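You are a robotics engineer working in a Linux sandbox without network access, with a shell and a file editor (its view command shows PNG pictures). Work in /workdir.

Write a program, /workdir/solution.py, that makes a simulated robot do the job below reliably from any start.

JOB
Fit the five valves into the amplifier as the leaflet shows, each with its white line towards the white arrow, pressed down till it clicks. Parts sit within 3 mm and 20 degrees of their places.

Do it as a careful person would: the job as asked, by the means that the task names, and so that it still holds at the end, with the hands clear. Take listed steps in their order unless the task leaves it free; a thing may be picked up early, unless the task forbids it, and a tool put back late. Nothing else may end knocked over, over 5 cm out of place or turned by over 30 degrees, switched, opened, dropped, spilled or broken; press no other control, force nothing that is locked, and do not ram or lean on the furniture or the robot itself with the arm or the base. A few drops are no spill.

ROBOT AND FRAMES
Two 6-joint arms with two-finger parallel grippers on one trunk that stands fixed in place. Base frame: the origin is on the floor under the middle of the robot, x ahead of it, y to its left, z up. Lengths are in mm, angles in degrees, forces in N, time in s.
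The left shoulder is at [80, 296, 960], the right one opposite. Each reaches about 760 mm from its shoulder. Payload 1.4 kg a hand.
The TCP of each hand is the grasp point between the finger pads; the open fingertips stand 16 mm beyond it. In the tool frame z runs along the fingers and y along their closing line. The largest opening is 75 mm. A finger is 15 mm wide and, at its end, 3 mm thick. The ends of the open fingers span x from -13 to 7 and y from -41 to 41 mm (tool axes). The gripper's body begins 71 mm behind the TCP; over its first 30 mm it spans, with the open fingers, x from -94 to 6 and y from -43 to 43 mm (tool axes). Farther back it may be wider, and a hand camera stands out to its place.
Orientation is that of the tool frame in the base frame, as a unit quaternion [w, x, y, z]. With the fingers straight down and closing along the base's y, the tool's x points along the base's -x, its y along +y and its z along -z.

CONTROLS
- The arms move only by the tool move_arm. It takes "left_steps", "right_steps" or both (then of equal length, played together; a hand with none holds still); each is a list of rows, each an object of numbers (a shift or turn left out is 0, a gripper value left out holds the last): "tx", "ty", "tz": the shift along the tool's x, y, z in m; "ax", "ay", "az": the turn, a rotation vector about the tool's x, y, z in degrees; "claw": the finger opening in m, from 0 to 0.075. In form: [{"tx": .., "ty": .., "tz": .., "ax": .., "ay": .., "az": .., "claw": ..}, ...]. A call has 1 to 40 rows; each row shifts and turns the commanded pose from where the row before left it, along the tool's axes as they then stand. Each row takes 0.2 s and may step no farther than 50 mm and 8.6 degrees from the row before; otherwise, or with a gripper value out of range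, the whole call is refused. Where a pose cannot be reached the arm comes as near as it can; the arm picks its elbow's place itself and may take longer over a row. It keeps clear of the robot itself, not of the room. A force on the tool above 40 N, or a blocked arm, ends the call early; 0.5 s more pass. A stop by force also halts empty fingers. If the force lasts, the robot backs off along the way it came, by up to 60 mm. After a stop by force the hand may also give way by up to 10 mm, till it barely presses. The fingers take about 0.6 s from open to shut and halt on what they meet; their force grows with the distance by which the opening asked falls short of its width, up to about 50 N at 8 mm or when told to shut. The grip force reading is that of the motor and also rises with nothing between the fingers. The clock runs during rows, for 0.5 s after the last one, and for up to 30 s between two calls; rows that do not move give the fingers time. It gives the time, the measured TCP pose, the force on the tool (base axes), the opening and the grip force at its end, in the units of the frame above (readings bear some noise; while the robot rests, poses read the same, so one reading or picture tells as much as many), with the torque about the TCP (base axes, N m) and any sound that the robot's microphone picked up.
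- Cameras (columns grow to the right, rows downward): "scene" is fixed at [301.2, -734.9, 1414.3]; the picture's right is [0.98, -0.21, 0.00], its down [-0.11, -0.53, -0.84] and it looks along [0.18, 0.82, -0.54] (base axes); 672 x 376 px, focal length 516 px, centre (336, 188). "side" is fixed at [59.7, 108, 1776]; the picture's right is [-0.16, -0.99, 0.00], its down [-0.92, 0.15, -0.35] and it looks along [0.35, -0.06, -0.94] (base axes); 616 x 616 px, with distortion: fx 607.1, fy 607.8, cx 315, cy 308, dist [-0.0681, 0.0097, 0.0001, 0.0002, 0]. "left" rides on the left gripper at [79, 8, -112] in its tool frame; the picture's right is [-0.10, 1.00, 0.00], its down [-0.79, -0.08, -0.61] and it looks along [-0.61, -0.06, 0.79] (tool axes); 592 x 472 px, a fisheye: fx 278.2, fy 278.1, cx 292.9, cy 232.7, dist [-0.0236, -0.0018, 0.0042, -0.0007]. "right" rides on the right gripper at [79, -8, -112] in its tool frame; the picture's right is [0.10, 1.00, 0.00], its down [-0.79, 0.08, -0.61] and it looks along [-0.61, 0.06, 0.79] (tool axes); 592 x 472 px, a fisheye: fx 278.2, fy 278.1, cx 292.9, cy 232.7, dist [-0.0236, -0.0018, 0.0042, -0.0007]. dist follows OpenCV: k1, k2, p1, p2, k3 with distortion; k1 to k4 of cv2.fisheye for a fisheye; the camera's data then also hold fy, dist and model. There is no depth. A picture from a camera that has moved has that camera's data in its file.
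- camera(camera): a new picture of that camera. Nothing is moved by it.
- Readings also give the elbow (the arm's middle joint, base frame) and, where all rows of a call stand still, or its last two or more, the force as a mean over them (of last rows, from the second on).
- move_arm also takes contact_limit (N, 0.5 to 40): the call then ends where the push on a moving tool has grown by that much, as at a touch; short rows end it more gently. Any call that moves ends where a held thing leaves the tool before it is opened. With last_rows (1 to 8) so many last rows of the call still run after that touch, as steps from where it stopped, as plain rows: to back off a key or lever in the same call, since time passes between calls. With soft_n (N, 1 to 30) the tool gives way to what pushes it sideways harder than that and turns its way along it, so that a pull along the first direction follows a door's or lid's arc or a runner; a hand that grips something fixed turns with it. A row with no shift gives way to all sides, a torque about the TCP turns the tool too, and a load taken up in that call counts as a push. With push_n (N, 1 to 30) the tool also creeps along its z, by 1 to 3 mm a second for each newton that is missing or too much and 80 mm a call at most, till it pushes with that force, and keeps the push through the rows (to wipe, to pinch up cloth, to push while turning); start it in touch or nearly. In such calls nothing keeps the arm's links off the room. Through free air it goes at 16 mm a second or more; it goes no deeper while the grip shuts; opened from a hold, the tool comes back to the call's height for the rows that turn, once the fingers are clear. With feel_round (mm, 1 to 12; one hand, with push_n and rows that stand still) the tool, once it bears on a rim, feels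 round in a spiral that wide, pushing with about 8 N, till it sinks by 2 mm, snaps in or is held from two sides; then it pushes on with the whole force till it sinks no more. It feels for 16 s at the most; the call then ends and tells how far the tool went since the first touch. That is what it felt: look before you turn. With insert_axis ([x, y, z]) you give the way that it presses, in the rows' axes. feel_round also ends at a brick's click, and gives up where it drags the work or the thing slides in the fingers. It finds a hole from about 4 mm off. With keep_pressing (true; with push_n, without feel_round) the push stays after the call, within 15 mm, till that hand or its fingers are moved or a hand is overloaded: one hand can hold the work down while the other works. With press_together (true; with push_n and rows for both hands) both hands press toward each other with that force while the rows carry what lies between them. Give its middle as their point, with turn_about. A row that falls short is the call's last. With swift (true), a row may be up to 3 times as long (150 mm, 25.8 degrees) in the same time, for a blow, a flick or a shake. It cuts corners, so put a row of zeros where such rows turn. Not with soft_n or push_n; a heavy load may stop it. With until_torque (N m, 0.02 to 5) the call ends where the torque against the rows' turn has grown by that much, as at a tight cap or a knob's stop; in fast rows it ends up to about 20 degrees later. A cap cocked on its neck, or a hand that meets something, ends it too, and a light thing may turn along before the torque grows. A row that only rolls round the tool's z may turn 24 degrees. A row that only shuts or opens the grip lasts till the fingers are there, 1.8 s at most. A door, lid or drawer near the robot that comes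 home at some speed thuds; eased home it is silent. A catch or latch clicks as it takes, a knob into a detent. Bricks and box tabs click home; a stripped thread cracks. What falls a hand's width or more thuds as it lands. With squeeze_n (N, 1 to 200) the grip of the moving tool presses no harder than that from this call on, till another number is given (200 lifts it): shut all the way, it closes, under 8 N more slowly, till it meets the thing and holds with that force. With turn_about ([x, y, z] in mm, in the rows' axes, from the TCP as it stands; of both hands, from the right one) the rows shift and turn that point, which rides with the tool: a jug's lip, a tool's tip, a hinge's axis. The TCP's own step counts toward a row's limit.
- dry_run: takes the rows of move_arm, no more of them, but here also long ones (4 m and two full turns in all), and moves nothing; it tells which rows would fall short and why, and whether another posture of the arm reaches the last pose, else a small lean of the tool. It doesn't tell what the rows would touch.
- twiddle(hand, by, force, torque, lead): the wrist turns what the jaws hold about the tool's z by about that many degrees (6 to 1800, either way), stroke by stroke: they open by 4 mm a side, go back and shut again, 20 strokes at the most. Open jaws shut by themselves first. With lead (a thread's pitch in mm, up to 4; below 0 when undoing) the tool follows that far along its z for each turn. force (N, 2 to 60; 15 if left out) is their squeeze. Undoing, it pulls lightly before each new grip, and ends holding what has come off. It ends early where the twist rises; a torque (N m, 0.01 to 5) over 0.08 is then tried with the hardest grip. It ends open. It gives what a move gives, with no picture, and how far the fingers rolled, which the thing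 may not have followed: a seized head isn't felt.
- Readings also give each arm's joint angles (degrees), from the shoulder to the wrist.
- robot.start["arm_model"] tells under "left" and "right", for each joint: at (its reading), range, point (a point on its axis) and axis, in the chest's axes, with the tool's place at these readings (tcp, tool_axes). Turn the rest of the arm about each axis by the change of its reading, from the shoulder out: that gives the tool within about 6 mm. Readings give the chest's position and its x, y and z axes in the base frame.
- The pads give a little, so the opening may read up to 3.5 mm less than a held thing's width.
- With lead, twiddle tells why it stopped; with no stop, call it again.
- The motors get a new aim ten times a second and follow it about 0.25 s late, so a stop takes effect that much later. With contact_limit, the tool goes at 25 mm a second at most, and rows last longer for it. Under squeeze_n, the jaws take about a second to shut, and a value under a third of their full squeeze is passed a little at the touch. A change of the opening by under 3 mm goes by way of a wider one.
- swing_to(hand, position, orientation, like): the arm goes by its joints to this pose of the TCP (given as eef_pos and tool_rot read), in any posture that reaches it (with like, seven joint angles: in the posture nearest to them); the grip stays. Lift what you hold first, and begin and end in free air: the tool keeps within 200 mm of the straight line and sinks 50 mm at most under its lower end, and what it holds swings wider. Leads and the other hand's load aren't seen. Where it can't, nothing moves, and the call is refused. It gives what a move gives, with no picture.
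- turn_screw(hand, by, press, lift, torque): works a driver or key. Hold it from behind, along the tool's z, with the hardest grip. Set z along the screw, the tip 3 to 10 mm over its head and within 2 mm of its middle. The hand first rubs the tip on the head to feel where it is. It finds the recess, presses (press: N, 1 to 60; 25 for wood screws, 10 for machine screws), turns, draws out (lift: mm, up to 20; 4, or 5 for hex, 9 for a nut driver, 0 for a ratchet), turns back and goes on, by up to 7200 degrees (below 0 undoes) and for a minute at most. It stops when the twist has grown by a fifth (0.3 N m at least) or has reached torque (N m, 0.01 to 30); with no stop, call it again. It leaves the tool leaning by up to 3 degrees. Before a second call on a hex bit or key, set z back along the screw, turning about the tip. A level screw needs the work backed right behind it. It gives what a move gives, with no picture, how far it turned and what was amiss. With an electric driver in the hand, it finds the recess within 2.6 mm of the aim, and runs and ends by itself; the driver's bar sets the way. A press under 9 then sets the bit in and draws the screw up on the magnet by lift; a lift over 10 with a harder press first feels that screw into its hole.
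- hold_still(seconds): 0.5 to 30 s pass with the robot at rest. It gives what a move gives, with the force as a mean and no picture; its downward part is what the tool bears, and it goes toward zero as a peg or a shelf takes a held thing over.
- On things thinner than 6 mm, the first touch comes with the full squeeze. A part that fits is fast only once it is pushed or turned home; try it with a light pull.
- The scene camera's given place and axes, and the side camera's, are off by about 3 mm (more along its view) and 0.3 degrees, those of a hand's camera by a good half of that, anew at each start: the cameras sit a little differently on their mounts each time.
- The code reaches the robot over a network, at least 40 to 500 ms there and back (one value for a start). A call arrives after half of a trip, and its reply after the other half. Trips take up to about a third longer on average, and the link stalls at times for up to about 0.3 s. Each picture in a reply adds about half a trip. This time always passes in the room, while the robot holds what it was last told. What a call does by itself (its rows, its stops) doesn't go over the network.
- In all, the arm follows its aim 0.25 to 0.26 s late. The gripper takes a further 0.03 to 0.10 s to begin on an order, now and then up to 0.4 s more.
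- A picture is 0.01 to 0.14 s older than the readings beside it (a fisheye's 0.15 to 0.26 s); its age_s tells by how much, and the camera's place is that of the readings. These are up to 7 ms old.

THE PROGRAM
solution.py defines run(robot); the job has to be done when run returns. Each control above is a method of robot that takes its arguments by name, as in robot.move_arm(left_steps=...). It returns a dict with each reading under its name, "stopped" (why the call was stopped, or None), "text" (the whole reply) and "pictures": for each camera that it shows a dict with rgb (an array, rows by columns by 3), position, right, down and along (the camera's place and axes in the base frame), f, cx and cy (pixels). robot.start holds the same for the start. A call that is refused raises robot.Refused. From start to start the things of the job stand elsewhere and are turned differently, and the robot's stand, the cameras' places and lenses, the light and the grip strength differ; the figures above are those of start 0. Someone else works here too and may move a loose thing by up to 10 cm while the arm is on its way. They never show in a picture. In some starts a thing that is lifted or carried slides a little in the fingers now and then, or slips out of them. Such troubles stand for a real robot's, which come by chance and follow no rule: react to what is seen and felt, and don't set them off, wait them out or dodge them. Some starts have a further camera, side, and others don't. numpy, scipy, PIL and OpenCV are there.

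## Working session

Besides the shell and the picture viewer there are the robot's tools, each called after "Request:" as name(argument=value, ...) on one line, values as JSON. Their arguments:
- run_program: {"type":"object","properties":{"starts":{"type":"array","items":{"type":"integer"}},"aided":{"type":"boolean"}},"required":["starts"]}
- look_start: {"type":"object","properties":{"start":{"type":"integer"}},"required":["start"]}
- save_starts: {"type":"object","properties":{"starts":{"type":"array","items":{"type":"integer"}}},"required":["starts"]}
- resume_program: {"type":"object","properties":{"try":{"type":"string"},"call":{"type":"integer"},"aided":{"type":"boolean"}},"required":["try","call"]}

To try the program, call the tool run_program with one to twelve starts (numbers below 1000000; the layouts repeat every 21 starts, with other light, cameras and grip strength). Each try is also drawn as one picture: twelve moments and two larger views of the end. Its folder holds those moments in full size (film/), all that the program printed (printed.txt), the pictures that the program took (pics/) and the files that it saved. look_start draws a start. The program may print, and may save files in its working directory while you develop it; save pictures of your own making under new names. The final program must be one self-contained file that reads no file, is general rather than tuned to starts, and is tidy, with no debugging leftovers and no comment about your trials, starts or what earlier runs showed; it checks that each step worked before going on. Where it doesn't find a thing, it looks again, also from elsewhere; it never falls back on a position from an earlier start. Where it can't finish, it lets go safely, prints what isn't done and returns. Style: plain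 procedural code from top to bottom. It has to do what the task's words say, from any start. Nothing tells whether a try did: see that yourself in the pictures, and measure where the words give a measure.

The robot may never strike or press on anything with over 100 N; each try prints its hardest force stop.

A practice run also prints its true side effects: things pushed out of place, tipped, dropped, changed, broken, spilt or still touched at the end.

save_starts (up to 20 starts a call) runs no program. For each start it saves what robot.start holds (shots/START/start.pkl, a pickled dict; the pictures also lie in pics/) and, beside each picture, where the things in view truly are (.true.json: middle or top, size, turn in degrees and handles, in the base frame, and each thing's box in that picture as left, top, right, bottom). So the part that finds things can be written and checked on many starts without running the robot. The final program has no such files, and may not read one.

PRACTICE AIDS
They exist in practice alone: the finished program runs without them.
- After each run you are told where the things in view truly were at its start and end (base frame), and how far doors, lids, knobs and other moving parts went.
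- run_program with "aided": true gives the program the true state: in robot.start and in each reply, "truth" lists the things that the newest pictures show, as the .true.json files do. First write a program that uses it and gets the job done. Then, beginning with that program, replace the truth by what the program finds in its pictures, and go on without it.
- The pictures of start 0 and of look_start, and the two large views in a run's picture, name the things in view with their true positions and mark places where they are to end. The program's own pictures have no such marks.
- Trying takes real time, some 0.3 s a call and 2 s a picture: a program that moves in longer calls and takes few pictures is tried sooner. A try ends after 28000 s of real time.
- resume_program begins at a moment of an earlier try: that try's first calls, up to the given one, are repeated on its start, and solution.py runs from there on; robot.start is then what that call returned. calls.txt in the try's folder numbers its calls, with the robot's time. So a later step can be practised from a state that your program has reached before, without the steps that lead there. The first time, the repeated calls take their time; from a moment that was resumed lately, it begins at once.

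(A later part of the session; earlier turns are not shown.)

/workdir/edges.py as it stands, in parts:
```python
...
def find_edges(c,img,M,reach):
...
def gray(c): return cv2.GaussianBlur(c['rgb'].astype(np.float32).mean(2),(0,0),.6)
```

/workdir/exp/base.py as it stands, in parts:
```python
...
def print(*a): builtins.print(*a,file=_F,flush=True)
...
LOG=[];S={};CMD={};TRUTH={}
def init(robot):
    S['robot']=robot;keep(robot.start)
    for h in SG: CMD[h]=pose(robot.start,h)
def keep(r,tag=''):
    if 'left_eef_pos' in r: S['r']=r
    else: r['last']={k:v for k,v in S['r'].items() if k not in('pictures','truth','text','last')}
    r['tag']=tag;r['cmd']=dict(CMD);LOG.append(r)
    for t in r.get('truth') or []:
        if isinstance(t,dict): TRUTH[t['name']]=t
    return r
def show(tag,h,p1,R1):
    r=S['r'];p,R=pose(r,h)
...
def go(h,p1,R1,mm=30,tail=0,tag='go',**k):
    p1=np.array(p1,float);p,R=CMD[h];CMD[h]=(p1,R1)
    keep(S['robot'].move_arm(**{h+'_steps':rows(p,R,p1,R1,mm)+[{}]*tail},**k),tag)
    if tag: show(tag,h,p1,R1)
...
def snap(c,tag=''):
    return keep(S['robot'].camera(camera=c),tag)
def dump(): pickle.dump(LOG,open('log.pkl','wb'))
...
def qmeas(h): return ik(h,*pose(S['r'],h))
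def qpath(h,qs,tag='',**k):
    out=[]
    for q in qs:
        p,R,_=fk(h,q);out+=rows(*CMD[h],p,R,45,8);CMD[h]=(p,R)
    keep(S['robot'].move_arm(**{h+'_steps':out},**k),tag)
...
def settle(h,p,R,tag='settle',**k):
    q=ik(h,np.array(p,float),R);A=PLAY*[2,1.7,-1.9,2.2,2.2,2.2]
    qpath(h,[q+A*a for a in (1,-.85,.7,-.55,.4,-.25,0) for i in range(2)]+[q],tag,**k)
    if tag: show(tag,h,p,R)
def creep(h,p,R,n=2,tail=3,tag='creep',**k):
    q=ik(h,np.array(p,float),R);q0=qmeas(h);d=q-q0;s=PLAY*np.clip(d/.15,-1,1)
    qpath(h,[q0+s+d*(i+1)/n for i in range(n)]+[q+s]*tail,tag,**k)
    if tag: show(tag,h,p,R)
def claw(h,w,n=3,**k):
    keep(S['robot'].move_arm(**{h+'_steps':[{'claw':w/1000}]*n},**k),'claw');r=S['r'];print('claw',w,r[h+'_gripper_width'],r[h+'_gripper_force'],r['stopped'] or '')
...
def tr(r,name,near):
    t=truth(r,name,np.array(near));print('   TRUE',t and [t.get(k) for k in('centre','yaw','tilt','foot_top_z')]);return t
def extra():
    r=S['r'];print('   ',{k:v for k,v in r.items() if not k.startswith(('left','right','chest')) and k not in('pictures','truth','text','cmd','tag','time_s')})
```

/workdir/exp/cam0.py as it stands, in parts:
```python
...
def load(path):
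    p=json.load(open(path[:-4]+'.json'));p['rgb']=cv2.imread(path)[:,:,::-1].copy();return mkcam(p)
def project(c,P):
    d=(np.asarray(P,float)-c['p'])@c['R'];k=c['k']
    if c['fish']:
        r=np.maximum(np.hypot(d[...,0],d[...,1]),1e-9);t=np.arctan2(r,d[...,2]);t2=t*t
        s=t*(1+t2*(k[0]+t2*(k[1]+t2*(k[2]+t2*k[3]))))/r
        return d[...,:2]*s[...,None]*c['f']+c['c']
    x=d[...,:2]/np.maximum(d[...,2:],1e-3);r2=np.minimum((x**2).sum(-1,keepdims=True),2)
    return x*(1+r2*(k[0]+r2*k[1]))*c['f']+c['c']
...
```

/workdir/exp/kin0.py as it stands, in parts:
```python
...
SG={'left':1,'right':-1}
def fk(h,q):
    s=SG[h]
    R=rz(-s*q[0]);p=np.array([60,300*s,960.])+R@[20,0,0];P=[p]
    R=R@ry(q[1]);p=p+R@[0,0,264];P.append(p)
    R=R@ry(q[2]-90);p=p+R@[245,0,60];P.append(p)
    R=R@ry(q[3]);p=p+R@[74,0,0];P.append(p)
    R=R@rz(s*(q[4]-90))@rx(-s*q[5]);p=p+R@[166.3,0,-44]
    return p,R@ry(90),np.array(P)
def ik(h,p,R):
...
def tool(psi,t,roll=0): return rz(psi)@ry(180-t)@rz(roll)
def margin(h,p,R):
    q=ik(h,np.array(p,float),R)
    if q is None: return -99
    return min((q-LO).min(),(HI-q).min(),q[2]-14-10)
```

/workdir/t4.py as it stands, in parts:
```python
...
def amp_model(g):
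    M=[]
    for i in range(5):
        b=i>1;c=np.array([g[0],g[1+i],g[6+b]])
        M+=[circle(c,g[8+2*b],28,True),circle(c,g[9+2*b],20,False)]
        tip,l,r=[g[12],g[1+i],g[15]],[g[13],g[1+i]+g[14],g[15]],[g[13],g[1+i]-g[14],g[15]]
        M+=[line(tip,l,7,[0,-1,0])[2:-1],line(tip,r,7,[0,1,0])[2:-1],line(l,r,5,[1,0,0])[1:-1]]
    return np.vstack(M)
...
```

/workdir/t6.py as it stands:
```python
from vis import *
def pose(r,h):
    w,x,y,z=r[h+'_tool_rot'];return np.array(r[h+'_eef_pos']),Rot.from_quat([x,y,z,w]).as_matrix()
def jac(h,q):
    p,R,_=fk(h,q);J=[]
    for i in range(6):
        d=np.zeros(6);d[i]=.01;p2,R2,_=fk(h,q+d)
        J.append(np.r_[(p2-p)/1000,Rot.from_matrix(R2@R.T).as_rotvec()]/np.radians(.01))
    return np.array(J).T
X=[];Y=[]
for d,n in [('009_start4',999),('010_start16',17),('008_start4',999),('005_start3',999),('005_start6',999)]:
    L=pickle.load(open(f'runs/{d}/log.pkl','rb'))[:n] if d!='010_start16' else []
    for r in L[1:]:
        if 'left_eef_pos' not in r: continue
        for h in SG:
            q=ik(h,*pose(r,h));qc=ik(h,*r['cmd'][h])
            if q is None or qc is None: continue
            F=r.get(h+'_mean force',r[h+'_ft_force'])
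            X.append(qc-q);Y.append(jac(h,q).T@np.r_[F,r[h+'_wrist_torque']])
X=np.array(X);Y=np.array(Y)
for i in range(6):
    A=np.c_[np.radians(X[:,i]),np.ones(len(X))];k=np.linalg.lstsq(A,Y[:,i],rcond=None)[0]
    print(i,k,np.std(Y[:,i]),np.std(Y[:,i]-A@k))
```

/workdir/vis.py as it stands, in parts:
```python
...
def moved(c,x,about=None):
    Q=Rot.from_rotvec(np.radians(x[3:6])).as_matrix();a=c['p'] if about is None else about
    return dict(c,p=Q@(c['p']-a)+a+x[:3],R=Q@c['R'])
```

```bash
cd /workdir && cat >> t6.py <<'E'
print()
A=[];B=[];TT=[];DQ=[]
for d in ['009_start4','008_start4','005_start3','005_start6','007_start4']:
    L=pickle.load(open(f'runs/{d}/log.pkl','rb'))
    for r in L[1:]:
        if 'left_eef_pos' not in r or 'cmd' not in r: continue
        for h in SG:
            q=ik(h,*pose(r,h));qc=ik(h,*r['cmd'][h])
            if q is None or qc is None or np.abs(qc-q).max()>3: continue
            Ji=np.linalg.inv(jac(h,q)).T
            A.append(Ji*np.radians(qc-q));B.append(np.r_[r[h+'_ft_force'],r[h+'_wrist_torque']]);DQ.append(qc-q);TT.append(jac(h,q).T@B[-1])
A=np.array(A);B=np.array(B);DQ=np.array(DQ);TT=np.array(TT)
k=np.linalg.lstsq(A[:,:3].reshape(-1,6),B[:,:3].ravel(),rcond=None)[0];print(k,B.std(0),(B-A@k).std(0))
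k=np.linalg.lstsq(A[:,3:].reshape(-1,6),B[:,3:].ravel(),rcond=None)[0];print(k,B.std(0),(B-A@k).std(0))
import matplotlib;matplotlib.use('Agg');import matplotlib.pyplot as P
f,a=P.subplots(2,3,figsize=(12,7))
for i in range(6): a.flat[i].plot(DQ[:,i],TT[:,i],'.')
P.savefig('m.png')
E
python t6.py
```

```text
0 [-29.59   0.04] 0.31317100849169033 0.29679157858172744
1 [-1.06  0.22] 0.5758802393631244 0.5756313176979823
2 [-89.81   0.05] 1.1601670830753572 0.6491512290910525
3 [6.42 0.09] 0.8385911497037196 0.8311334088705264
4 [-3.07 -0.02] 0.14481247392244243 0.14010278832261439
5 [-4.16  0.  ] 0.08731097302216667 0.07477453731011457
Traceback (most recent call last):
  File "/workdir/t6.py", line 27, in <module>
    L=pickle.load(open(f'runs/{d}/log.pkl','rb'))
                  ~~~~^^^^^^^^^^^^^^^^^^^^^^^^^^
FileNotFoundError: [Errno 2] No such file or directory: 'runs/007_start4/log.pkl'
```

```bash
cd /workdir && sed -i "s/,'007_start4'\]/]/" t6.py && python t6.py | tail -2
```

```text
[-24.11 -34.62 -21.19   1.61   5.    -7.84] [3.41 1.86 1.63 0.04 0.06 0.06] [1.8  0.97 1.16 0.35 0.66 0.18]
[ 4.92  0.53 -0.14 -1.42 -2.6  -2.87] [3.41 1.86 1.63 0.04 0.06 0.06] [3.43 1.87 1.58 0.03 0.04 0.03]Traceback (most recent call last):
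  File "/workdir/t6.py", line 38, in <module>
    import matplotlib;matplotlib.use('Agg');import matplotlib.pyplot as P
    ^^^^^^^^^^^^^^^^^
ModuleNotFoundError: No module named 'matplotlib'
```

View /workdir/m.png

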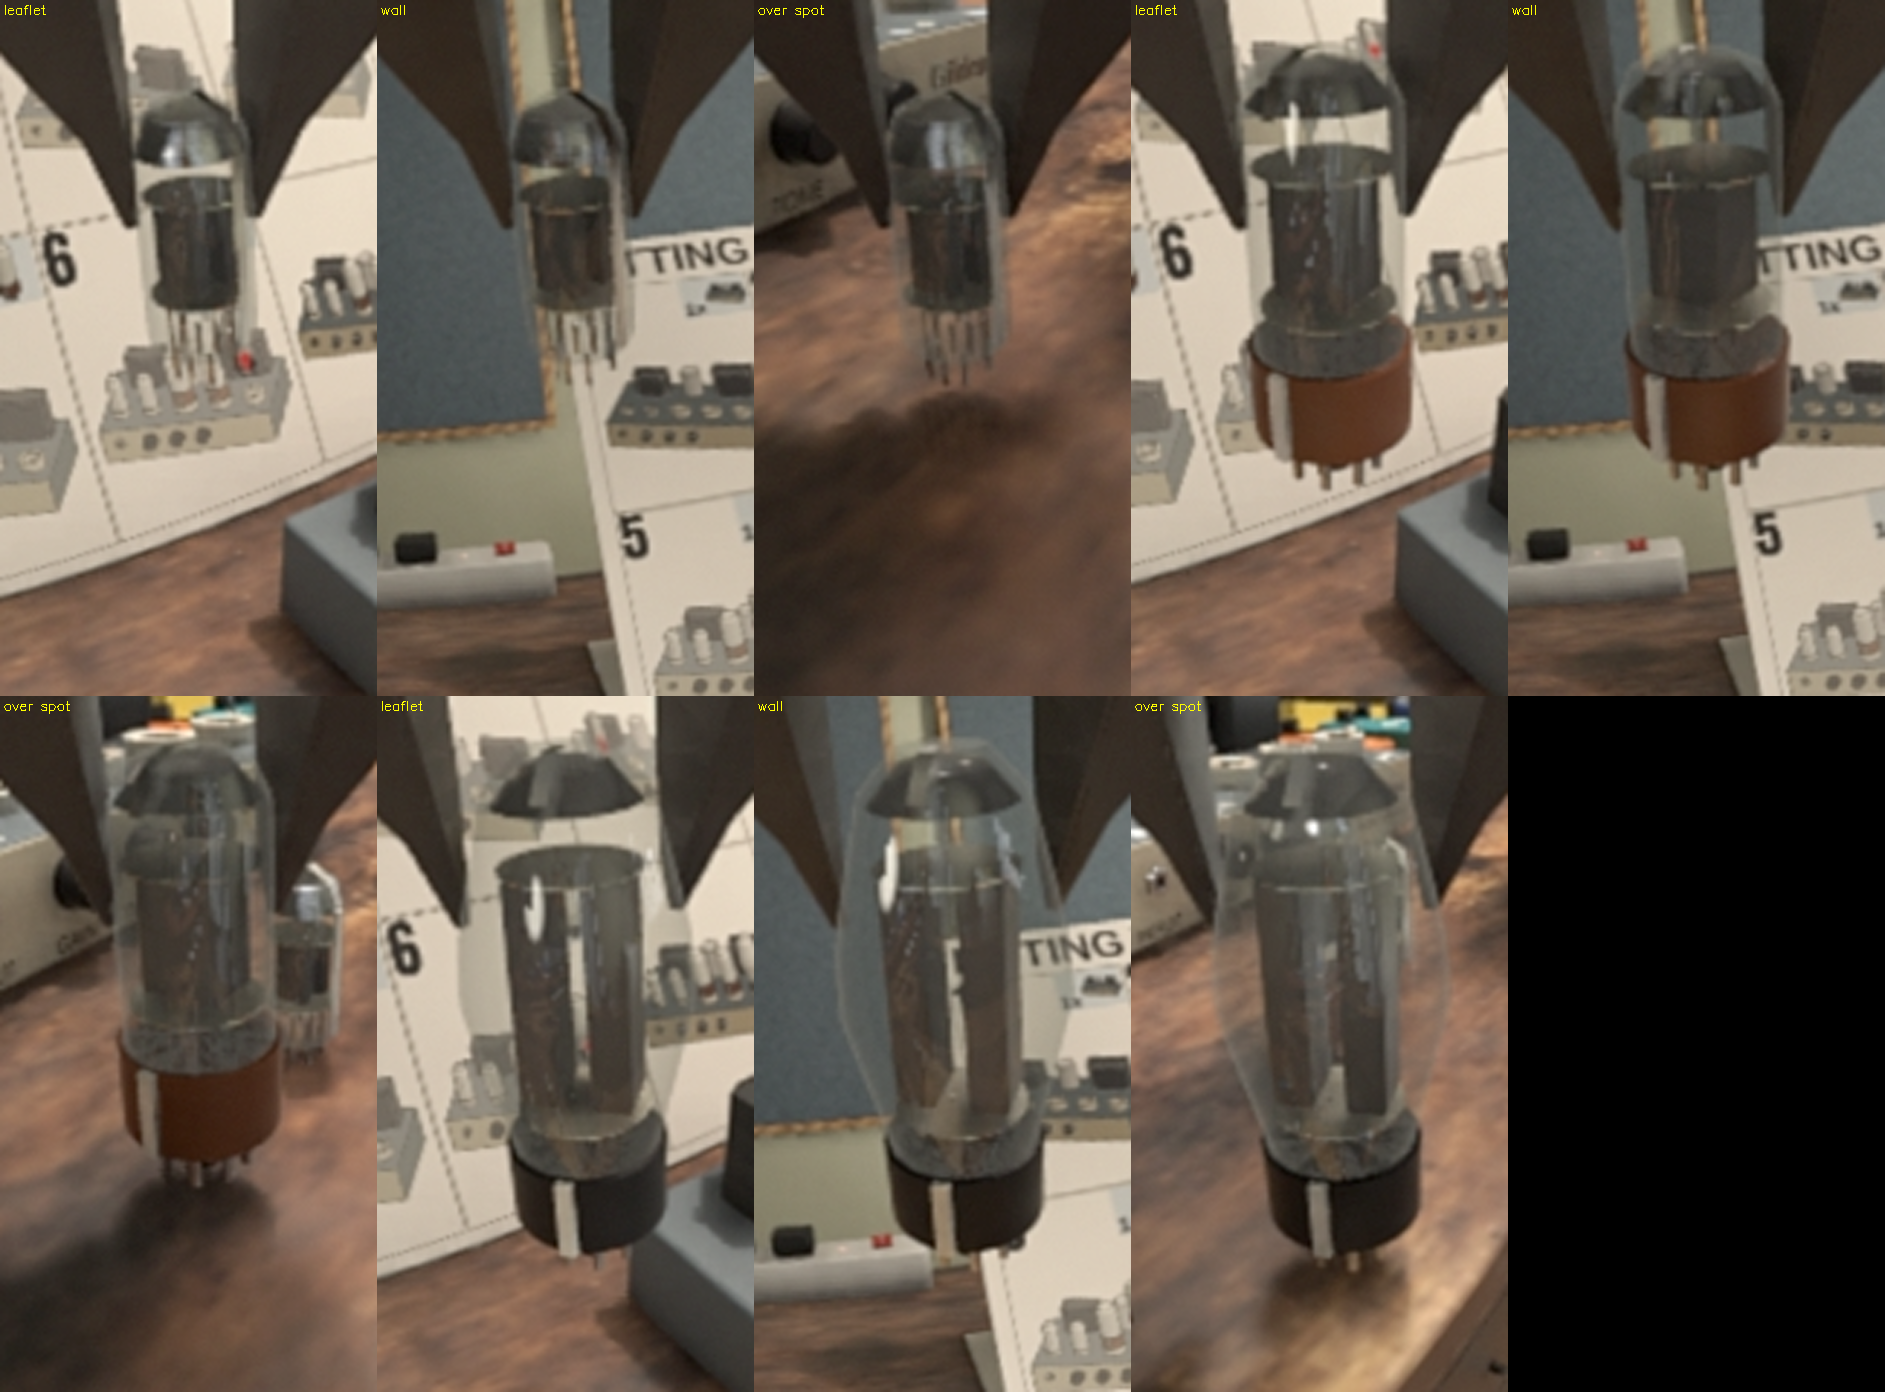

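```bash
cd /workdir
cat > exp/e7.py <<'E'
def run(robot):
    init(robot)
    for h,xy,psi,tilt in [('right',(430,-330),0,45),('right',(420,-300),45,45),('right',(400,-380),-50,35)]:
        R=tool(psi,tilt);p=np.array([*xy,785.])
        go(h,p+(0,0,120),R);claw(h,0,squeeze_n=40);go(h,p+(0,0,20),R);settle(h,p+(0,0,10),R)
        for dz in (-10,-20,-30,-40,-50,-60,-40,-20):
            go(h,p+(0,0,dz),R,mm=5,tail=4,tag='');r=S['r'];r['tag']='press'
            print(dz,'dq',ik(h,*CMD[h])-qmeas(h),'p',pose(r,h)[0]-p,'F',r[h+'_mean force'],r[h+'_wrist_torque'],r['stopped'])
        go(h,p+(0,0,120),R)
    dump()
E
cat exp/kin0.py exp/cam0.py exp/base.py exp/e7.py > solution.py
```

```text
(no output)
```

Request:
run_program(starts=[3], aided=true)

```text
start 3: the program ran to its end; ended at 89 s after 39 calls; force stops 2, the hardest at 40 N; side effects: none; picture: runs/011_start3/film.png
truly, at the start (base frame, mm): small preamp valve middle [543.0, 177.0, 809.0], turned -58.0 degrees; small preamp valve middle [529.0, 287.0, 809.0], turned -113.0 degrees; brown based power valve middle [661.0, 334.0, 803.0], turned -7.0 degrees; brown based power valve middle [422.0, 190.0, 803.0], turned -114.0 degrees; tall rectifier valve middle [469.0, 311.0, 814.0], turned -15.0 degrees; valve rack middle [581.0, 241.0, 774.0], turned -83.0 degrees; computer mouse middle [247.0, 643.0, 783.0], turned 8.0 degrees; forward arrow key middle [115.0, 614.0, 769.0], slid to -0.0 (shut 0.0, open 2.0); mouse button middle [235.0, 666.0, 794.0], slid to -0.0 (shut 0.0, open 1.0); down arrow key middle [97.0, 613.0, 769.0], slid to -0.0 (shut 0.0, open 2.0); second shift key middle [107.0, 632.0, 770.0], slid to -0.0 (shut 0.0, open 2.0); scroll wheel middle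 [247.0, 679.0, 786.0], turned to 0.0 degrees (shut 0.0, open 360.0)
truly, at the end (base frame, mm): small preamp valve middle [543.0, 177.0, 809.0], turned -58.0 degrees; small preamp valve middle [529.0, 287.0, 809.0], turned -113.0 degrees; brown based power valve middle [661.0, 334.0, 803.0], turned -7.0 degrees; brown based power valve middle [422.0, 190.0, 803.0], turned -114.0 degrees; tall rectifier valve middle [469.0, 311.0, 814.0], turned -15.0 degrees; echo pedal footswitch middle [694.0, -435.0, 806.0], slid to -0.0 (shut 0.0, open 2.0); drive pedal footswitch middle [694.0, -315.0, 806.0], slid to -0.0 (shut 0.0, open 2.0); echo pedal middle [730.0, -435.0, 778.0], turned -90.0 degrees; drive pedal middle [730.0, -315.0, 778.0], turned -90.0 degrees; valve rack middle [581.0, 241.0, 774.0], turned -83.0 degrees; echo time knob middle [766.0, -418.0, 803.0], turned to 135.0 degrees (shut 0.0, open 270.0); drive tone knob middle [766.0, -332.0, 803.0], turned to 135.0 degrees (shut 0.0, open 270.0); echo mix knob middle [766.0, -452.0, 803.0], turned to 135.0 degrees (shut 0.0, open 270.0); drive gain knob middle [766.0, -298.0, 803.0], turned to 135.0 degrees (shut 0.0, open 270.0); valve amplifier middle [650.0, -100.0, 815.0], turned -90.0 degrees; computer mouse middle [247.0, 643.0, 783.0], turned 8.0 degrees
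truly, parts that move: forward arrow key slides from 0 (shut) to 2 (open) mm: -0 at the start, -0 to -0 on the way, -0 at the end; mouse button slides from 0 (shut) to 1 (open) mm: -0 at the start, -0 to -0 on the way, -0 at the end; down arrow key slides from 0 (shut) to 2 (open) mm: -0 at the start, -0 to -0 on the way, -0 at the end; second shift key slides from 0 (shut) to 2 (open) mm: -0 at the start, -0 to -0 on the way, -0 at the end; scroll wheel turns from 0 (shut) to 360 (open) degrees: 0 at the start, 0 to 0 on the way, 0 at the end; drive pedal footswitch slides from 0 (shut) to 2 (open) mm: -0 at the start, -0 to -0 on the way, -0 at the end; drive tone knob turns from 0 (shut) to 270 (open) degrees: 135 at the start, 135 to 135 on the way, 135 at the end; drive gain knob turns from 0 (shut) to 270 (open) degrees: 135 at the start, 135 to 135 on the way, 135 at the end
```

```bash
cd /workdir && cat runs/011_start3/log.txt | cut -c1-200
```

```text
go r t 3.1 err [-5.1 -2.1  2. ] [-0.1  1.6 -2.2] F [0.1, 0.9, 3.0] w 75.1 
claw 0 0.0 9.5 
go r t 8.3 err [ 0.5 -0.7  2.6] [-0.2  0.4 -0.6] F [0.8, -0.8, 2.1] w 0.0 
settle r t 12.1 err [-1.9  0.7 -2.2] [0.  0.2 0. ] F [0.2, 0.2, 0.4] w 0.0 
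-10 dq [-0.2  0.8  0.1 -0.5 -0.2 -0.1] p [ 1.9  0.4 -5.5] F [-0.32, 0.2, 3.17] [0.0, 0.09, 0.0] None
-20 dq [-0.1  0.9  0.2 -0.5 -0.1 -0.1] p [  3.1   0.1 -14.5] F [-1.13, 0.45, 4.84] [0.01, 0.06, 0.0] None
-30 dq [-0.1  2.6 -0.2 -0.2 -0.1 -0. ] p [  6.7  -0.3 -15.3] F [-7.98, 0.6, 14.31] [-0.02, 0.11, -0.04] None
-40 dq [-0.   4.5 -0.7 -0.1 -0.  -0.1] p [ 10.1  -0.8 -15. ] F [-23.74, 0.86, 37.82] [-0.02, -0.02, 0.01] stopped in row 4 (right hand): the force on the tool passed its limit at 40 N (the readings ar
-50 dq [-0.1  6.4 -1.  -0.7  0.1 -0.1] p [ 13.2  -0.6 -15.7] F [-5.9, 0.59, 10.17] [0.0, 0.08, 0.0] None
-60 dq [-0.   8.3 -1.5 -0.7  0.1  0. ] p [ 17.   -1.1 -15.5] F [-14.19, 1.22, 20.18] [-0.03, 0.05, -0.01] stopped in row 4 (right hand): the force on the tool passed its limit at 40 N (the readings ar
-40 dq [-0.1  7.3 -1.  -0.6  0.  -0. ] p [15.3 -0.7 -0.1] F [2.3, -0.21, -4.0] [-0.01, -0.09, -0.02] None
-20 dq [ 0.   7.4 -1.  -0.6  0.2  0.1] p [13.4 -1.1 20.5] F [2.31, -0.25, -3.25] [-0.03, -0.06, -0.04] None
go r t 30.2 err [ 4.3  0.6 42.3] [-0.7 -7.5 -0.1] F [-0.7, 0.5, -2.4] w 0.0 
go r t 32.6 err [-1.7 -1.1 40. ] [-1.  -5.7 -1.9] F [-4.6, 2.7, -2.2] w 0.0 
claw 0 0.0 0.0 
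go r t 35.7 err [ 3.1 -1.  42.9] [-0.6 -3.9 -0.6] F [0.8, -0.2, 3.0] w 0.0 
settle r t 39.5 err [ 8.2 -1.  40.4] [-0.6 -5.3 -0.1] F [-1.1, 0.2, -1.0] w 0.0 
-10 dq [-0.   9.  -0.1 -2.9  0.3 -0.4] p [13.1 -1.5 38.2] F [0.21, -0.52, 2.94] [0.02, 0.08, -0.04] None
-20 dq [-0.   8.9 -0.2 -2.7  0.3 -0.4] p [15.  -1.9 28. ] F [0.45, -0.22, 2.52] [0.01, 0.14, -0.03] None
-30 dq [ 0.   9.1 -0.2 -3.   0.3 -0.3] p [15.6 -2.4 18.9] F [0.06, -0.14, 2.9] [0.05, 0.14, -0.01] None
-40 dq [-0.   9.1 -0.5 -2.7  0.3 -0.4] p [16.4 -2.2  8.1] F [0.24, -0.39, 2.99] [0.01, 0.08, -0.01] None
-50 dq [-0.1  9.  -0.6 -2.6  0.2 -0.4] p [17.2 -2.3 -2.6] F [-0.08, -0.28, 2.83] [0.0, 0.07, -0.04] None
-60 dq [ 0.   9.1 -0.6 -2.7  0.4 -0.2] p [ 18.4  -2.6 -11.8] F [0.37, -0.47, 2.58] [-0.01, 0.09, -0.02] None
-40 dq [-0.1  6.9 -0.5 -1.2  0.3 -0.3] p [15.3 -1.8 -2.3] F [2.83, -0.5, -3.37] [0.02, -0.06, -0.04] None
-20 dq [ 0.   7.1 -0.7 -1.3  0.4 -0.3] p [11.5 -1.4 17.2] F [2.5, -0.39, -3.16] [0.04, -0.02, 0.0] None
go r t 58.5 err [ 3.3  0.1 37.7] [-0.9 -6.3 -0.1] F [0.9, 1.6, -2.4] w 0.0 
go r t 62.5 err [-1.6  2.2 39.7] [-0.4 -6.1  2. ] F [-4.8, -1.1, -1.9] w 0.0 
claw 0 0.0 0.0 
go r t 65.5 err [ 1.7  0.6 42.2] [-0.1 -4.   0.8] F [0.6, -1.1, 2.7] w 0.0 
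settle r t 69.4 err [ 8.8 -0.1 39.6] [-0.5 -5.4  0.2] F [1.6, -1.0, -0.6] w 0.0 
-10 dq [-0.   9.  -0.  -2.6  0.3  0.1] p [14.7 -0.7 37.9] F [0.19, -0.08, 3.04] [-0.01, 0.07, 0.0] None
-20 dq [-0.   8.9 -0.2 -2.4  0.3  0.1] p [15.7 -0.8 27.2] F [0.52, -0.08, 2.64] [0.01, 0.07, -0.01] None
-30 dq [-0.   8.9 -0.3 -2.4  0.3  0.1] p [16.3 -1.1 16.8] F [0.42, 0.14, 2.8] [-0.01, 0.11, 0.02] None
-40 dq [-0.1  8.9 -0.4 -2.4  0.2  0.1] p [17.4 -1.   6.8] F [0.51, -0.06, 2.67] [0.03, 0.08, 0.02] None
-50 dq [-0.1  9.1 -0.6 -2.3  0.2  0.1] p [18.1 -1.1 -2.9] F [0.59, -0.02, 2.75] [0.03, 0.06, 0.04] None
-60 dq [-0.   9.5 -0.7 -2.9  0.3  0.1] p [ 18.2  -1.  -11.7] F [-0.98, 0.4, 5.85] [0.11, 0.08, 0.02] None
-40 dq [-0.   7.1 -1.  -0.4  0.3  0.2] p [14.9 -0.8 -3.4] F [2.43, -0.2, -3.12] [-0.01, -0.08, -0.02] None
-20 dq [-0.   6.9 -1.4 -0.5  0.3  0.1] p [ 9.2 -0.2 13.3] F [1.1, -0.26, -3.53] [-0.03, -0.1, -0.05] None
go r t 88.9 err [ 4.5  0.1 36.8] [-0.7 -7.   0.2] F [-0.2, 0.7, -2.0] w 0.0 
```

```bash
cd /workdir && cat >> exp/base.py <<'E'
def jac(h,q):
    p,R,_=fk(h,q);J=[]
    for i in range(6):
        d=np.zeros(6);d[i]=.01;p2,R2,_=fk(h,q+d)
        J.append(np.r_[(p2-p)/1000,Rot.from_matrix(R2@R.T).as_rotvec()]/np.radians(.01))
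    return np.array(J).T
E
python - <<'E'
s=open('/workdir/exp/base.py').read()
s=s.replace("    r['tag']=tag;r['cmd']=dict(CMD);LOG.append(r)","""    r['tag']=tag;r['cmd']=dict(CMD);LOG.append(r)
    if r.get('stopped') and 'left_eef_pos' in r:
        print('STOP',r['stopped'])
        for h in SG:
            if h+' hand' in r['stopped']: CMD[h]=pose(r,h)""")
open('/workdir/exp/base.py','w').write(s)
E
cat > exp/e7.py <<'E'
def run(robot):
    init(robot);K=np.array([80,80,80,10,10,10.])
    for h,xy,psi,tilt in [('right',(480,-330),0,48),('right',(420,-300),50,45)]:
        R=tool(psi,tilt);p=np.array([*xy,785.])
        go(h,p+(0,0,120),R);claw(h,0,squeeze_n=40);go(h,p+(0,0,20),R);settle(h,p+(0,0,5),R)
        go(h,p+(0,0,-25),R,mm=5,tail=3);q0=qmeas(h)
        for F in [(0,0,4),(0,0,8),(0,0,12),(0,0,16),(0,0,20),(4,0,20),(-4,0,20),(0,4,20),(0,-4,20),(0,0,20),(0,0,10),(0,0,3)]:
            q=q0-np.degrees(jac(h,q0)[:3].T@F/K)
            qpath(h,[(q+ik(h,*CMD[h]))/2]+[q]*5,'press');r=S['r']
            print(F,'dq',ik(h,*CMD[h])-qmeas(h),'q',qmeas(h)-q0,'p',pose(r,h)[0]-p,'F',r[h+'_mean force'],r[h+'_wrist_torque'])
        go(h,p+(0,0,120),R)
    dump()
E
cat exp/kin0.py exp/cam0.py exp/base.py exp/e7.py > solution.py
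```

```text
(no output)
```

Request:
run_program(starts=[3], aided=true)

```text
start 3: the program ran to its end; ended at 85 s after 36 calls; force stops 0; side effects: none; picture: runs/012_start3/film.png
truly, at the start (base frame, mm): small preamp valve middle [543.0, 177.0, 809.0], turned -58.0 degrees; small preamp valve middle [529.0, 287.0, 809.0], turned -113.0 degrees; brown based power valve middle [661.0, 334.0, 803.0], turned -7.0 degrees; brown based power valve middle [422.0, 190.0, 803.0], turned -114.0 degrees; tall rectifier valve middle [469.0, 311.0, 814.0], turned -15.0 degrees; valve rack middle [581.0, 241.0, 774.0], turned -83.0 degrees; computer mouse middle [247.0, 643.0, 783.0], turned 8.0 degrees; forward arrow key middle [115.0, 614.0, 769.0], slid to -0.0 (shut 0.0, open 2.0); mouse button middle [235.0, 666.0, 794.0], slid to -0.0 (shut 0.0, open 1.0); down arrow key middle [97.0, 613.0, 769.0], slid to -0.0 (shut 0.0, open 2.0); second shift key middle [107.0, 632.0, 770.0], slid to -0.0 (shut 0.0, open 2.0); scroll wheel middle [247.0, 679.0, 786.0], turned to 0.0 degrees (shut 0.0, open 360.0)
truly, at the end (base frame, mm): small preamp valve middle [543.0, 177.0, 809.0], turned -58.0 degrees; small preamp valve middle [529.0, 287.0, 809.0], turned -113.0 degrees; brown based power valve middle [661.0, 334.0, 803.0], turned -7.0 degrees; brown based power valve middle [422.0, 190.0, 803.0], turned -114.0 degrees; tall rectifier valve middle [469.0, 311.0, 814.0], turned -15.0 degrees; drive pedal footswitch middle [694.0, -315.0, 806.0], slid to -0.0 (shut 0.0, open 2.0); echo pedal footswitch middle [694.0, -435.0, 806.0], slid to -0.0 (shut 0.0, open 2.0); valve amplifier middle [650.0, -100.0, 815.0], turned -90.0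 degrees; drive pedal middle [730.0, -315.0, 778.0], turned -90.0 degrees; echo pedal middle [730.0, -435.0, 778.0], turned -90.0 degrees; drive gain knob middle [766.0, -298.0, 803.0], turned to 135.0 degrees (shut 0.0, open 270.0); drive tone knob middle [766.0, -332.0, 803.0], turned to 135.0 degrees (shut 0.0, open 270.0); echo time knob middle [766.0, -418.0, 803.0], turned to 135.0 degrees (shut 0.0, open 270.0); echo mix knob middle [766.0, -452.0, 803.0], turned to 135.0 degrees (shut 0.0, open 270.0); valve rack middle [581.0, 241.0, 774.0], turned -83.0 degrees; patch lead plug middle [799.0, -331.0, 778.0], turned -90.0 degrees
truly, parts that move: forward arrow key slides from 0 (shut) to 2 (open) mm: -0 at the start, -0 to -0 on the way, -0 at the end; mouse button slides from 0 (shut) to 1 (open) mm: -0 at the start, -0 to -0 on the way, -0 at the end; down arrow key slides from 0 (shut) to 2 (open) mm: -0 at the start, -0 to -0 on the way, -0 at the end; second shift key slides from 0 (shut) to 2 (open) mm: -0 at the start, -0 to -0 on the way, -0 at the end; scroll wheel turns from 0 (shut) to 360 (open) degrees: 0 at the start, 0 to 0 on the way, 0 at the end; drive pedal footswitch slides from 0 (shut) to 2 (open) mm: -0 at the start, -0 to -0 on the way, -0 at the end; drive tone knob turns from 0 (shut) to 270 (open) degrees: 135 at the start, 135 to 135 on the way, 135 at the end; drive gain knob turns from 0 (shut) to 270 (open) degrees: 135 at the start, 135 to 135 on the way, 135 at the end
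```

```bash
cd /workdir && cat runs/012_start3/log.txt | cut -c1-220
```

```text
go r t 3.3 err [-4.7 -1.8  2.5] [ 0.1  1.5 -1.8] F [0.0, 0.7, 3.0] w 75.1 
claw 0 0.0 9.5 
go r t 8.3 err [-4.7  0.5  0.1] [ 0.1  1.7 -0.5] F [0.9, -1.0, 1.7] w 0.0 
settle r t 12.2 err [-3.1  0.2 -3.3] [0.  0.5 0. ] F [-0.2, 0.5, -0.2] w 0.0 
go r t 14.8 err [3.  0.1 9.8] [-0.2 -1.1  0.2] F [-3.3, 0.5, 3.9] w 0.0 
(0, 0, 4) dq [-0.1  1.1  0.8  3.4  0.1 -0. ] q [ 0.1  0.  -0.   0.1  0.   0. ] p [  2.7   0.4 -15.5] F [-0.22, 0.09, 3.73] [-0.02, -0.01, 0.0]
(0, 0, 8) dq [0.1 2.3 1.6 6.6 0.3 0. ] q [-0.1  0.1 -0.   0.4 -0.   0. ] p [  1.9  -0.6 -16.3] F [0.78, 0.45, 6.63] [-0.03, -0.02, -0.06]
(0, 0, 12) dq [ 0.1  3.3  2.3  9.9  0.3 -0. ] q [-0.1  0.1  0.   0.6  0.1  0. ] p [  0.5  -0.2 -17.7] F [1.28, 0.1, 10.22] [-0.01, -0.08, -0.02]
STOP stopped in row 6 (right hand): the arm was blocked (hand on something outside); the commanded pose is now the measured one
(0, 0, 16) dq [0. 0. 0. 0. 0. 0.] q [ 0.1  0.   0.  -0.1  0.1  0.1] p [  3.    0.4 -15.2] F [-0.07, 0.17, 13.94] [0.04, 0.0, 0.09]
STOP stopped in row 8 (right hand): the arm was blocked (hand on something outside); the commanded pose is now the measured one
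(0, 0, 20) dq [0. 0. 0. 0. 0. 0.] q [ 0.1 -0.   0.   0.1  0.1  0.1] p [  2.7   0.8 -15.4] F [-1.37, -0.05, 17.72] [-0.01, 0.03, 0.0]
STOP stopped in row 10 (right hand): the arm was blocked (hand on something outside); the commanded pose is now the measured one
(4, 0, 20) dq [0. 0. 0. 0. 0. 0.] q [ 0.  -0.2  0.2  0.1  0.1  0.1] p [  1.5   0.2 -15.5] F [3.93, -0.4, 17.66] [-0.01, 0.0, 0.0]
(-4, 0, 20) dq [ 0.1  5.1  2.4 12.3  0.4  0. ] q [-0.   0.1  0.3  0.8  0.1  0. ] p [ -1.8   0.  -19.1] F [-3.03, 0.14, 19.13] [0.03, -0.08, -0.05]
STOP stopped in row 6 (right hand): the arm was blocked (hand on something outside); the commanded pose is now the measured one
(0, 4, 20) dq [0. 0. 0. 0. 0. 0.] q [-0.2 -0.   0.3 -0.1  0.1  0. ] p [  1.5  -1.4 -15.8] F [-1.01, 3.8, 20.48] [0.04, 0.1, -0.02]
STOP stopped in row 8 (right hand): the arm was blocked (hand on something outside); the commanded pose is now the measured one
(0, -4, 20) dq [0. 0. 0. 0. 0. 0.] q [ 0.1 -0.2  0.3  0.  -0.1  0.1] p [  1.7   1.7 -15.3] F [0.6, -3.77, 17.28] [-0.01, 0.03, -0.05]
STOP stopped in row 8 (right hand): the arm was blocked (hand on something outside); the commanded pose is now the measured one
(0, 0, 20) dq [0. 0. 0. 0. 0. 0.] q [ 0.1 -0.1  0.3 -0.3 -0.   0.1] p [  1.9   1.  -15.4] F [0.47, -0.83, 18.7] [0.05, 0.0, 0.02]
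(0, 0, 10) dq [-0.   2.9  1.6  8.4  0.4  0. ] q [ 0.  -0.   0.3  0.3 -0.1  0. ] p [ -0.3   0.6 -17.4] F [2.0, -0.02, 7.67] [0.01, -0.04, 0.08]
(0, 0, 3) dq [-0.1  0.9  0.3  2.7  0.  -0. ] q [ 0.1 -0.   0.3 -0.1  0.   0. ] p [  1.7   0.5 -15.8] F [-0.49, 0.0, 3.74] [0.03, -0.09, 0.01]
go r t 46.4 err [  1.    1.1 -10. ] [0.  0.8 0.3] F [0.3, -0.9, -1.8] w 0.0 
go r t 49.0 err [-1.  -1.3 -3.2] [-0.8  1.2 -2. ] F [-4.8, 1.7, -0.3] w 0.0 
claw 0 0.0 9.6 
go r t 52.0 err [-10.8   1.3  -2.1] [-0.3  3.4 -0.7] F [0.5, 1.0, 2.1] w 0.0 
settle r t 55.9 err [-7.9  0.4 -5.8] [ 0.   2.2 -0. ] F [-0.1, -0.4, -1.1] w 0.0 
go r t 58.5 err [-3.9  0.3 10.4] [ 0.9  1.  -0.2] F [-4.6, -2.8, 11.9] w 0.0 
(0, 0, 4) dq [ 0.1  1.   0.6  1.4  1.6 -0. ] q [-0.1 -0.   0.   0.1  0.  -0. ] p [ -4.5  -0.1 -14.7] F [-1.26, -0.7, 6.73] [-0.04, -0.09, 0.01]
(0, 0, 8) dq [ 0.1  1.9  1.2  2.7  3.  -0.1] q [-0.1 -0.1 -0.   0.3  0.3  0.1] p [ -4.9  -0.8 -15. ] F [0.72, -0.83, 8.05] [0.08, -0.05, -0.03]
(0, 0, 12) dq [ 0.1  2.9  1.6  4.4  4.5 -0.3] q [-0.1 -0.1  0.2  0.2  0.4  0.2] p [ -5.9  -0.8 -15.6] F [1.28, -0.72, 11.25] [0.11, -0.08, 0.04]
(0, 0, 16) dq [ 0.1  3.7  2.3  5.4  6.1 -0.1] q [-0.1  0.   0.1  0.7  0.5 -0. ] p [ -7.   -1.  -16.4] F [0.14, -0.3, 15.38] [0.07, -0.07, 0.0]
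(0, 0, 20) dq [ 0.1  4.7  2.6  7.1  7.6 -0.3] q [-0.1 -0.   0.4  0.6  0.6  0.2] p [ -9.2  -0.7 -17.4] F [0.74, -0.08, 17.82] [0.12, -0.1, 0.01]
(4, 0, 20) dq [ 0.2  5.2  3.6 11.7  7.8  0.5] q [-0.2  0.   0.5  0.8  0.5  0.2] p [-11.1  -0.6 -18.3] F [3.78, 0.05, 19.17] [0.03, -0.19, -0.05]
(-4, 0, 20) dq [ 0.1  4.1  1.6  3.   7.7 -0.9] q [-0.1  0.1  0.2 -0.1  0.5  0. ] p [ -5.4  -1.5 -16.3] F [-3.5, -0.3, 18.67] [0.11, -0.14, 0.02]
(0, 4, 20) dq [-0.6  4.5  2.5  6.1 11.1 -0.8] q [-0.5  0.   0.2  0.5  0.6  0. ] p [ -7.6  -3.4 -17. ] F [-0.07, 1.54, 19.8] [0.12, -0.17, 0.04]
(0, -4, 20) dq [1.  4.7 2.8 8.1 4.4 0.4] q [-0.   0.1  0.4  0.6  0.3  0.1] p [ -9.9   0.8 -17.9] F [-0.32, -3.52, 19.29] [-0.02, -0.18, -0.05]
(0, 0, 20) dq [ 0.1  4.6  2.5  7.1  7.7 -0.2] q [-0.1  0.1  0.5  0.6  0.5  0.1] p [ -9.8  -0.4 -17.9] F [0.03, -0.16, 19.52] [0.07, -0.14, -0.02]
(0, 0, 10) dq [ 0.1  2.4  1.4  3.7  3.8 -0.2] q [-0.1 -0.   0.1  0.1  0.3  0.2] p [ -5.3  -0.8 -15.5] F [-0.36, -0.72, 11.54] [-0.02, -0.12, -0.04]
(0, 0, 3) dq [ 0.1  0.8  0.3  1.2  1.2 -0.2] q [-0.1 -0.1  0.1 -0.1 -0.   0.2] p [ -4.3   0.1 -14.3] F [-0.51, -1.02, 5.24] [-0.06, -0.12, 0.02]
go r t 84.5 err [ 1.3 -1.7 -8.9] [ 0.3  1.  -0.3] F [-0.1, -0.7, -2.0] w 0.0 
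```

```bash
cd /workdir
cat > t7.py <<'E'
from t4 import *
import glob
G0=np.array([-18,98,57,8,-43,-95,818,821,11.2,6.9,15.7,10.3,-36,-52,5.2,810.])
obs=[]
for s in range(40):
    T={}
    for ss in (s%21,s%21+21):
      for f in glob.glob(f'shots/{ss}/pics/*.true.json'):
        for t in json.load(open(f))['things']: T[t['name']]=t
    if 'valve amplifier' not in T: continue
    A=np.array(T['valve amplifier']['centre'][:2])
    for cam in('side','scene'):
        c=load(f'shots/{s}/pics/000_{cam}.png');M=amp_model(G0);M[:,:2]+=A
        g=np.log(gray(c)+15);gx,gy=cv2.Sobel(g,cv2.CV_32F,1,0)/8,cv2.Sobel(g,cv2.CV_32F,0,1)/8;m=np.hypot(gx,gy)+.04;F=np.dstack([gx/m,gy/m])
        uv=project(c,M[:,:3]);H,W=g.shape
        if uv.min()<15 or (uv.max(0)>[W-15,H-15]).any(): continue
        q,n,w=find_edges(c,g,M,1)
        sc,du,dv=max(((F[(uv[:,1]+dv).round().astype(int),(uv[:,0]+du).round().astype(int)]*n).sum()/len(M),du,dv) for du in range(-12,13) for dv in range(-12,13))
        if sc<.33: continue
        c2=dict(c,c=c['c']+[du,dv]);q,n,w=find_edges(c2,gray(c),M,1.5)
        obs.append((c,A,q,n,w>8,np.array([du,dv],float)));print(s,cam,round(sc,2),du,dv,c['p'].round(),end=' | ')
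print(len(obs))
def res(x):
    M=amp_model(x[:16]);out=[]
    for i,(c,A,q,n,w,d) in enumerate(obs):
        y=x[16+3*i:19+3*i];c2=moved(c,np.r_[c['R'][:,2]*y[2],c['R']@[y[0],y[1],0]])
        e=((project(c2,M[:,:3]+[*A,0])-q)*n).sum(1)*w/.6
        out+=[np.sign(e)*np.sqrt(np.log1p(e*e)),y/[.35,.35,6]]
    return np.concatenate(out)
x=np.r_[G0,np.concatenate([[np.degrees(o[5][1]/o[0]['f'][0]),-np.degrees(o[5][0]/o[0]['f'][0]),0] for o in obs])]
s=least_squares(res,x,max_nfev=15);print(s.x[:16]);print(np.sqrt(np.diag(np.linalg.inv(s.jac.T@s.jac)))[:16]);print(s.x[16:].reshape(-1,3).std(0))
E
time python t7.py
```

```text
0 scene 0.66 -2 4 [ 301. -735. 1414.] | 1 side 0.77 -3 2 [  77.  -78. 2153.] | 1 scene 0.47 -4 -1 [ 106. -461. 1648.] | 2 side 0.79 -2 1 [ 281. -140. 1861.] | 2 scene 0.4 -1 3 [  85. -751. 1863.] | 4 side 0.71 -1 -1 [ 255.   56. 1843.] | 4 scene 0.71 -2 -7 [1016. -426. 1392.] | 5 side 0.74 -1 1 [ 144.   60. 1868.] | 5 scene 0.86 -2 -3 [ 299. -678. 1441.] | 6 side 0.76 -2 0 [ 288. -115. 1789.] | 7 side 0.72 -2 -3 [ 478.   14. 1864.] | 8 side 0.37 1 1 [  64.    4. 1800.] | 8 scene 0.57 -2 -1 [  -91. -1265.  1874.] | 9 side 0.77 -2 0 [  79. -292. 2119.] | 9 scene 0.78 -3 -1 [ 795. -352. 1626.] | 12 scene 0.79 -2 -3 [ 851. -401. 1583.] | 13 side 0.75 0 1 [ 212.  -49. 1835.] | 13 scene 0.85 -7 -2 [ 283. -727. 1396.] | 14 side 0.72 -1 1 [ 160.  140. 1865.] | 14 scene 0.58 -4 -1 [1404. -810. 1935.] | 16 side 0.78 -2 -3 [ 492. -369. 2101.] | 16 scene 0.72 -1 -2 [  34. -347. 1659.] | 17 scene 0.8 -7 -1 [ 690. -627. 1463.] | 19 side 0.68 -3 2 [ 211. -192. 1780.] | 19 scene 0.73 -3 -3 [ 949. -392. 1452.] | 20 side 0.77 1 2 [ 132.  -63. 1792.] | 21 side 0.6 0 2 [ 122.   77. 1800.] | 21 scene 0.74 -3 0 [ 110. -707. 1390.] | 22 side 0.72 -3 2 [ -83. -107. 2098.] | 23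 side 0.7 -3 -2 [ 547.   70. 1879.] | 23 scene 0.41 0 -2 [ 240.  714. 1581.] | 25 side 0.74 -1 1 [  82.  -84. 1784.] | 25 scene 0.76 -1 -3 [ 993. -384. 1465.] | 26 scene 0.75 1 -5 [ 918.  554. 1396.] | 27 side 0.76 -2 1 [ 297.  -48. 1809.] | 27 scene 0.68 0 -1 [ 314.  798. 1374.] | 28 side 0.68 -1 1 [ 130. -138. 1817.] | 28 scene 0.82 -2 -1 [ 761. -644. 1400.] | 29 scene 0.84 -4 -2 [ 562. -583. 1593.] | 30 side 0.79 -2 -1 [ 241.  -74. 1838.] | 30 scene 0.81 2 -3 [1026.  494. 1390.] | 33 scene 0.8 0 -2 [ -16. -952. 1594.] | 34 side 0.72 -4 -2 [ 396. -194. 1826.] | 34 scene 0.42 2 0 [ 150.  783. 1392.] | 35 side 0.68 3 2 [ 144.  225. 1854.] | 37 scene 0.7 1 -3 [ 966.  723. 1819.] | 38 side 0.77 -5 -2 [ 205. -528. 1607.] | 38 scene 0.7 -5 0 [1022. -530. 1862.] | 48
[-23.49  99.1   57.13   7.24 -44.65 -97.63 820.61 824.62  11.61   6.42  16.16  10.12 -39.86 -58.05   5.23 813.25]
[0.46 0.75 0.75 0.75 0.75 0.77 0.9  0.87 0.03 0.04 0.03 0.03 0.62 0.46 0.1  0.9 ]
[0.17 0.15 2.83]
real	0m19.372s
user	0m20.229s
sys	0m2.048s
```

```bash
cd /workdir
sed -i 's/^G=np.array.*/G=np.array([-23.5,100,58,8,-44,-97,820,824.2,11.5,7.07,16.1,10.6,-41.9,-57.8,5.26,812.8])/' t4.py
cat >> exp/base.py <<'E'
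KJ=np.array([80,80,80,10,10,10.])
def lean(h,q,F): return q-np.degrees(jac(h,q)[:3].T@np.array(F,float)/KJ)
E
cat > exp/e6.py <<'E'
def run(robot):
    init(robot);h='left'
    go('right',(350,-350,1000),tool(0,30),tail=1)
    A=np.array([550,-100.])
    for name,xy,yaw,zg,sy,ztop,psi2,tilt in [('small',(426,185),-75,832,100,820,-33,35),('power',(448,70),-68,838,8,824,-40,48),('rect',(560,109),-80,855,-97,824,-45,56)]:
        psi=psi2+yaw+90
        R=tool(psi,tilt);p=np.array([*xy,zg],float)
        go(h,(p[0]-40,p[1],980),R);claw(h,60)
        go(h,p-R[:,2]*50+(0,0,30),R,tail=1)
        settle(h,p-R[:,2]*25,R);creep(h,p,R,n=4)
        claw(h,0,5,squeeze_n=40);t=tr(snap(h,'gripped'),name,p);print('tcp',pose(S['r'],h)[0])
        go(h,CMD[h][0]+(0,0,40),R,mm=10)
        go(h,CMD[h][0]+(0,0,100),R)
        R2=tool(psi2,tilt);goal=np.array([A[0]-23.5,A[1]+sy,ztop+4]);up=zg-(781 if name=='small' else 760)
        p2=goal+(0,0,up+25);print('margin',margin(h,p2,R2))
        go(h,p2+(0,0,60),R2);go(h,p2,R2,tail=2);settle(h,p2,R2)
        for k in range(5):
            t=tr(snap(h,'over'),name,goal);e=goal+(0,0,6 if k==0 else 0)-[*t['centre'][:2],t['foot_top_z'][0]]
            if k>0 and np.abs(e).max()<1.5: break
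            if k<4: creep(h,pose(S['r'],h)[0]+e,pose(S['r'],h)[1],n=3)
        p0,R0=pose(S['r'],h);creep(h,p0+(0,0,-7),R0,n=3);tr(snap(h,'touch'),name,goal)
        for f in (3,6,9,12,15,18,21):
            q0=ik(h,p0+(0,0,pose(S['r'],h)[0][2]-p0[2]-2),R0)
            q=lean(h,q0,(0,0,f));qpath(h,[(q+ik(h,*CMD[h]))/2]+[q]*4,'press');r=S['r']
            print(f,'p',pose(r,h)[0]-p0,'F',r.get(h+'_mean force'));extra();tr(snap(h,'press'),name,goal)
            if r['stopped'] or 'click' in r['text']: break
        qpath(h,[qmeas(h)]*3,'relax');tr(snap(h,'relaxed'),name,goal)
        claw(h,50,5);print('after open',pose(S['r'],h)[0]-p0);tr(snap(h,'released'),name,goal)
        go(h,CMD[h][0]-R2[:,2]*40+(0,0,40),R2,mm=15,tail=2);tr(snap(h,'back'),name,goal)
        go(h,CMD[h][0]+(0,0,80),R2)
        dump()
E
cat exp/kin0.py exp/cam0.py exp/base.py exp/e6.py > solution.py
```

```text
(no output)
```

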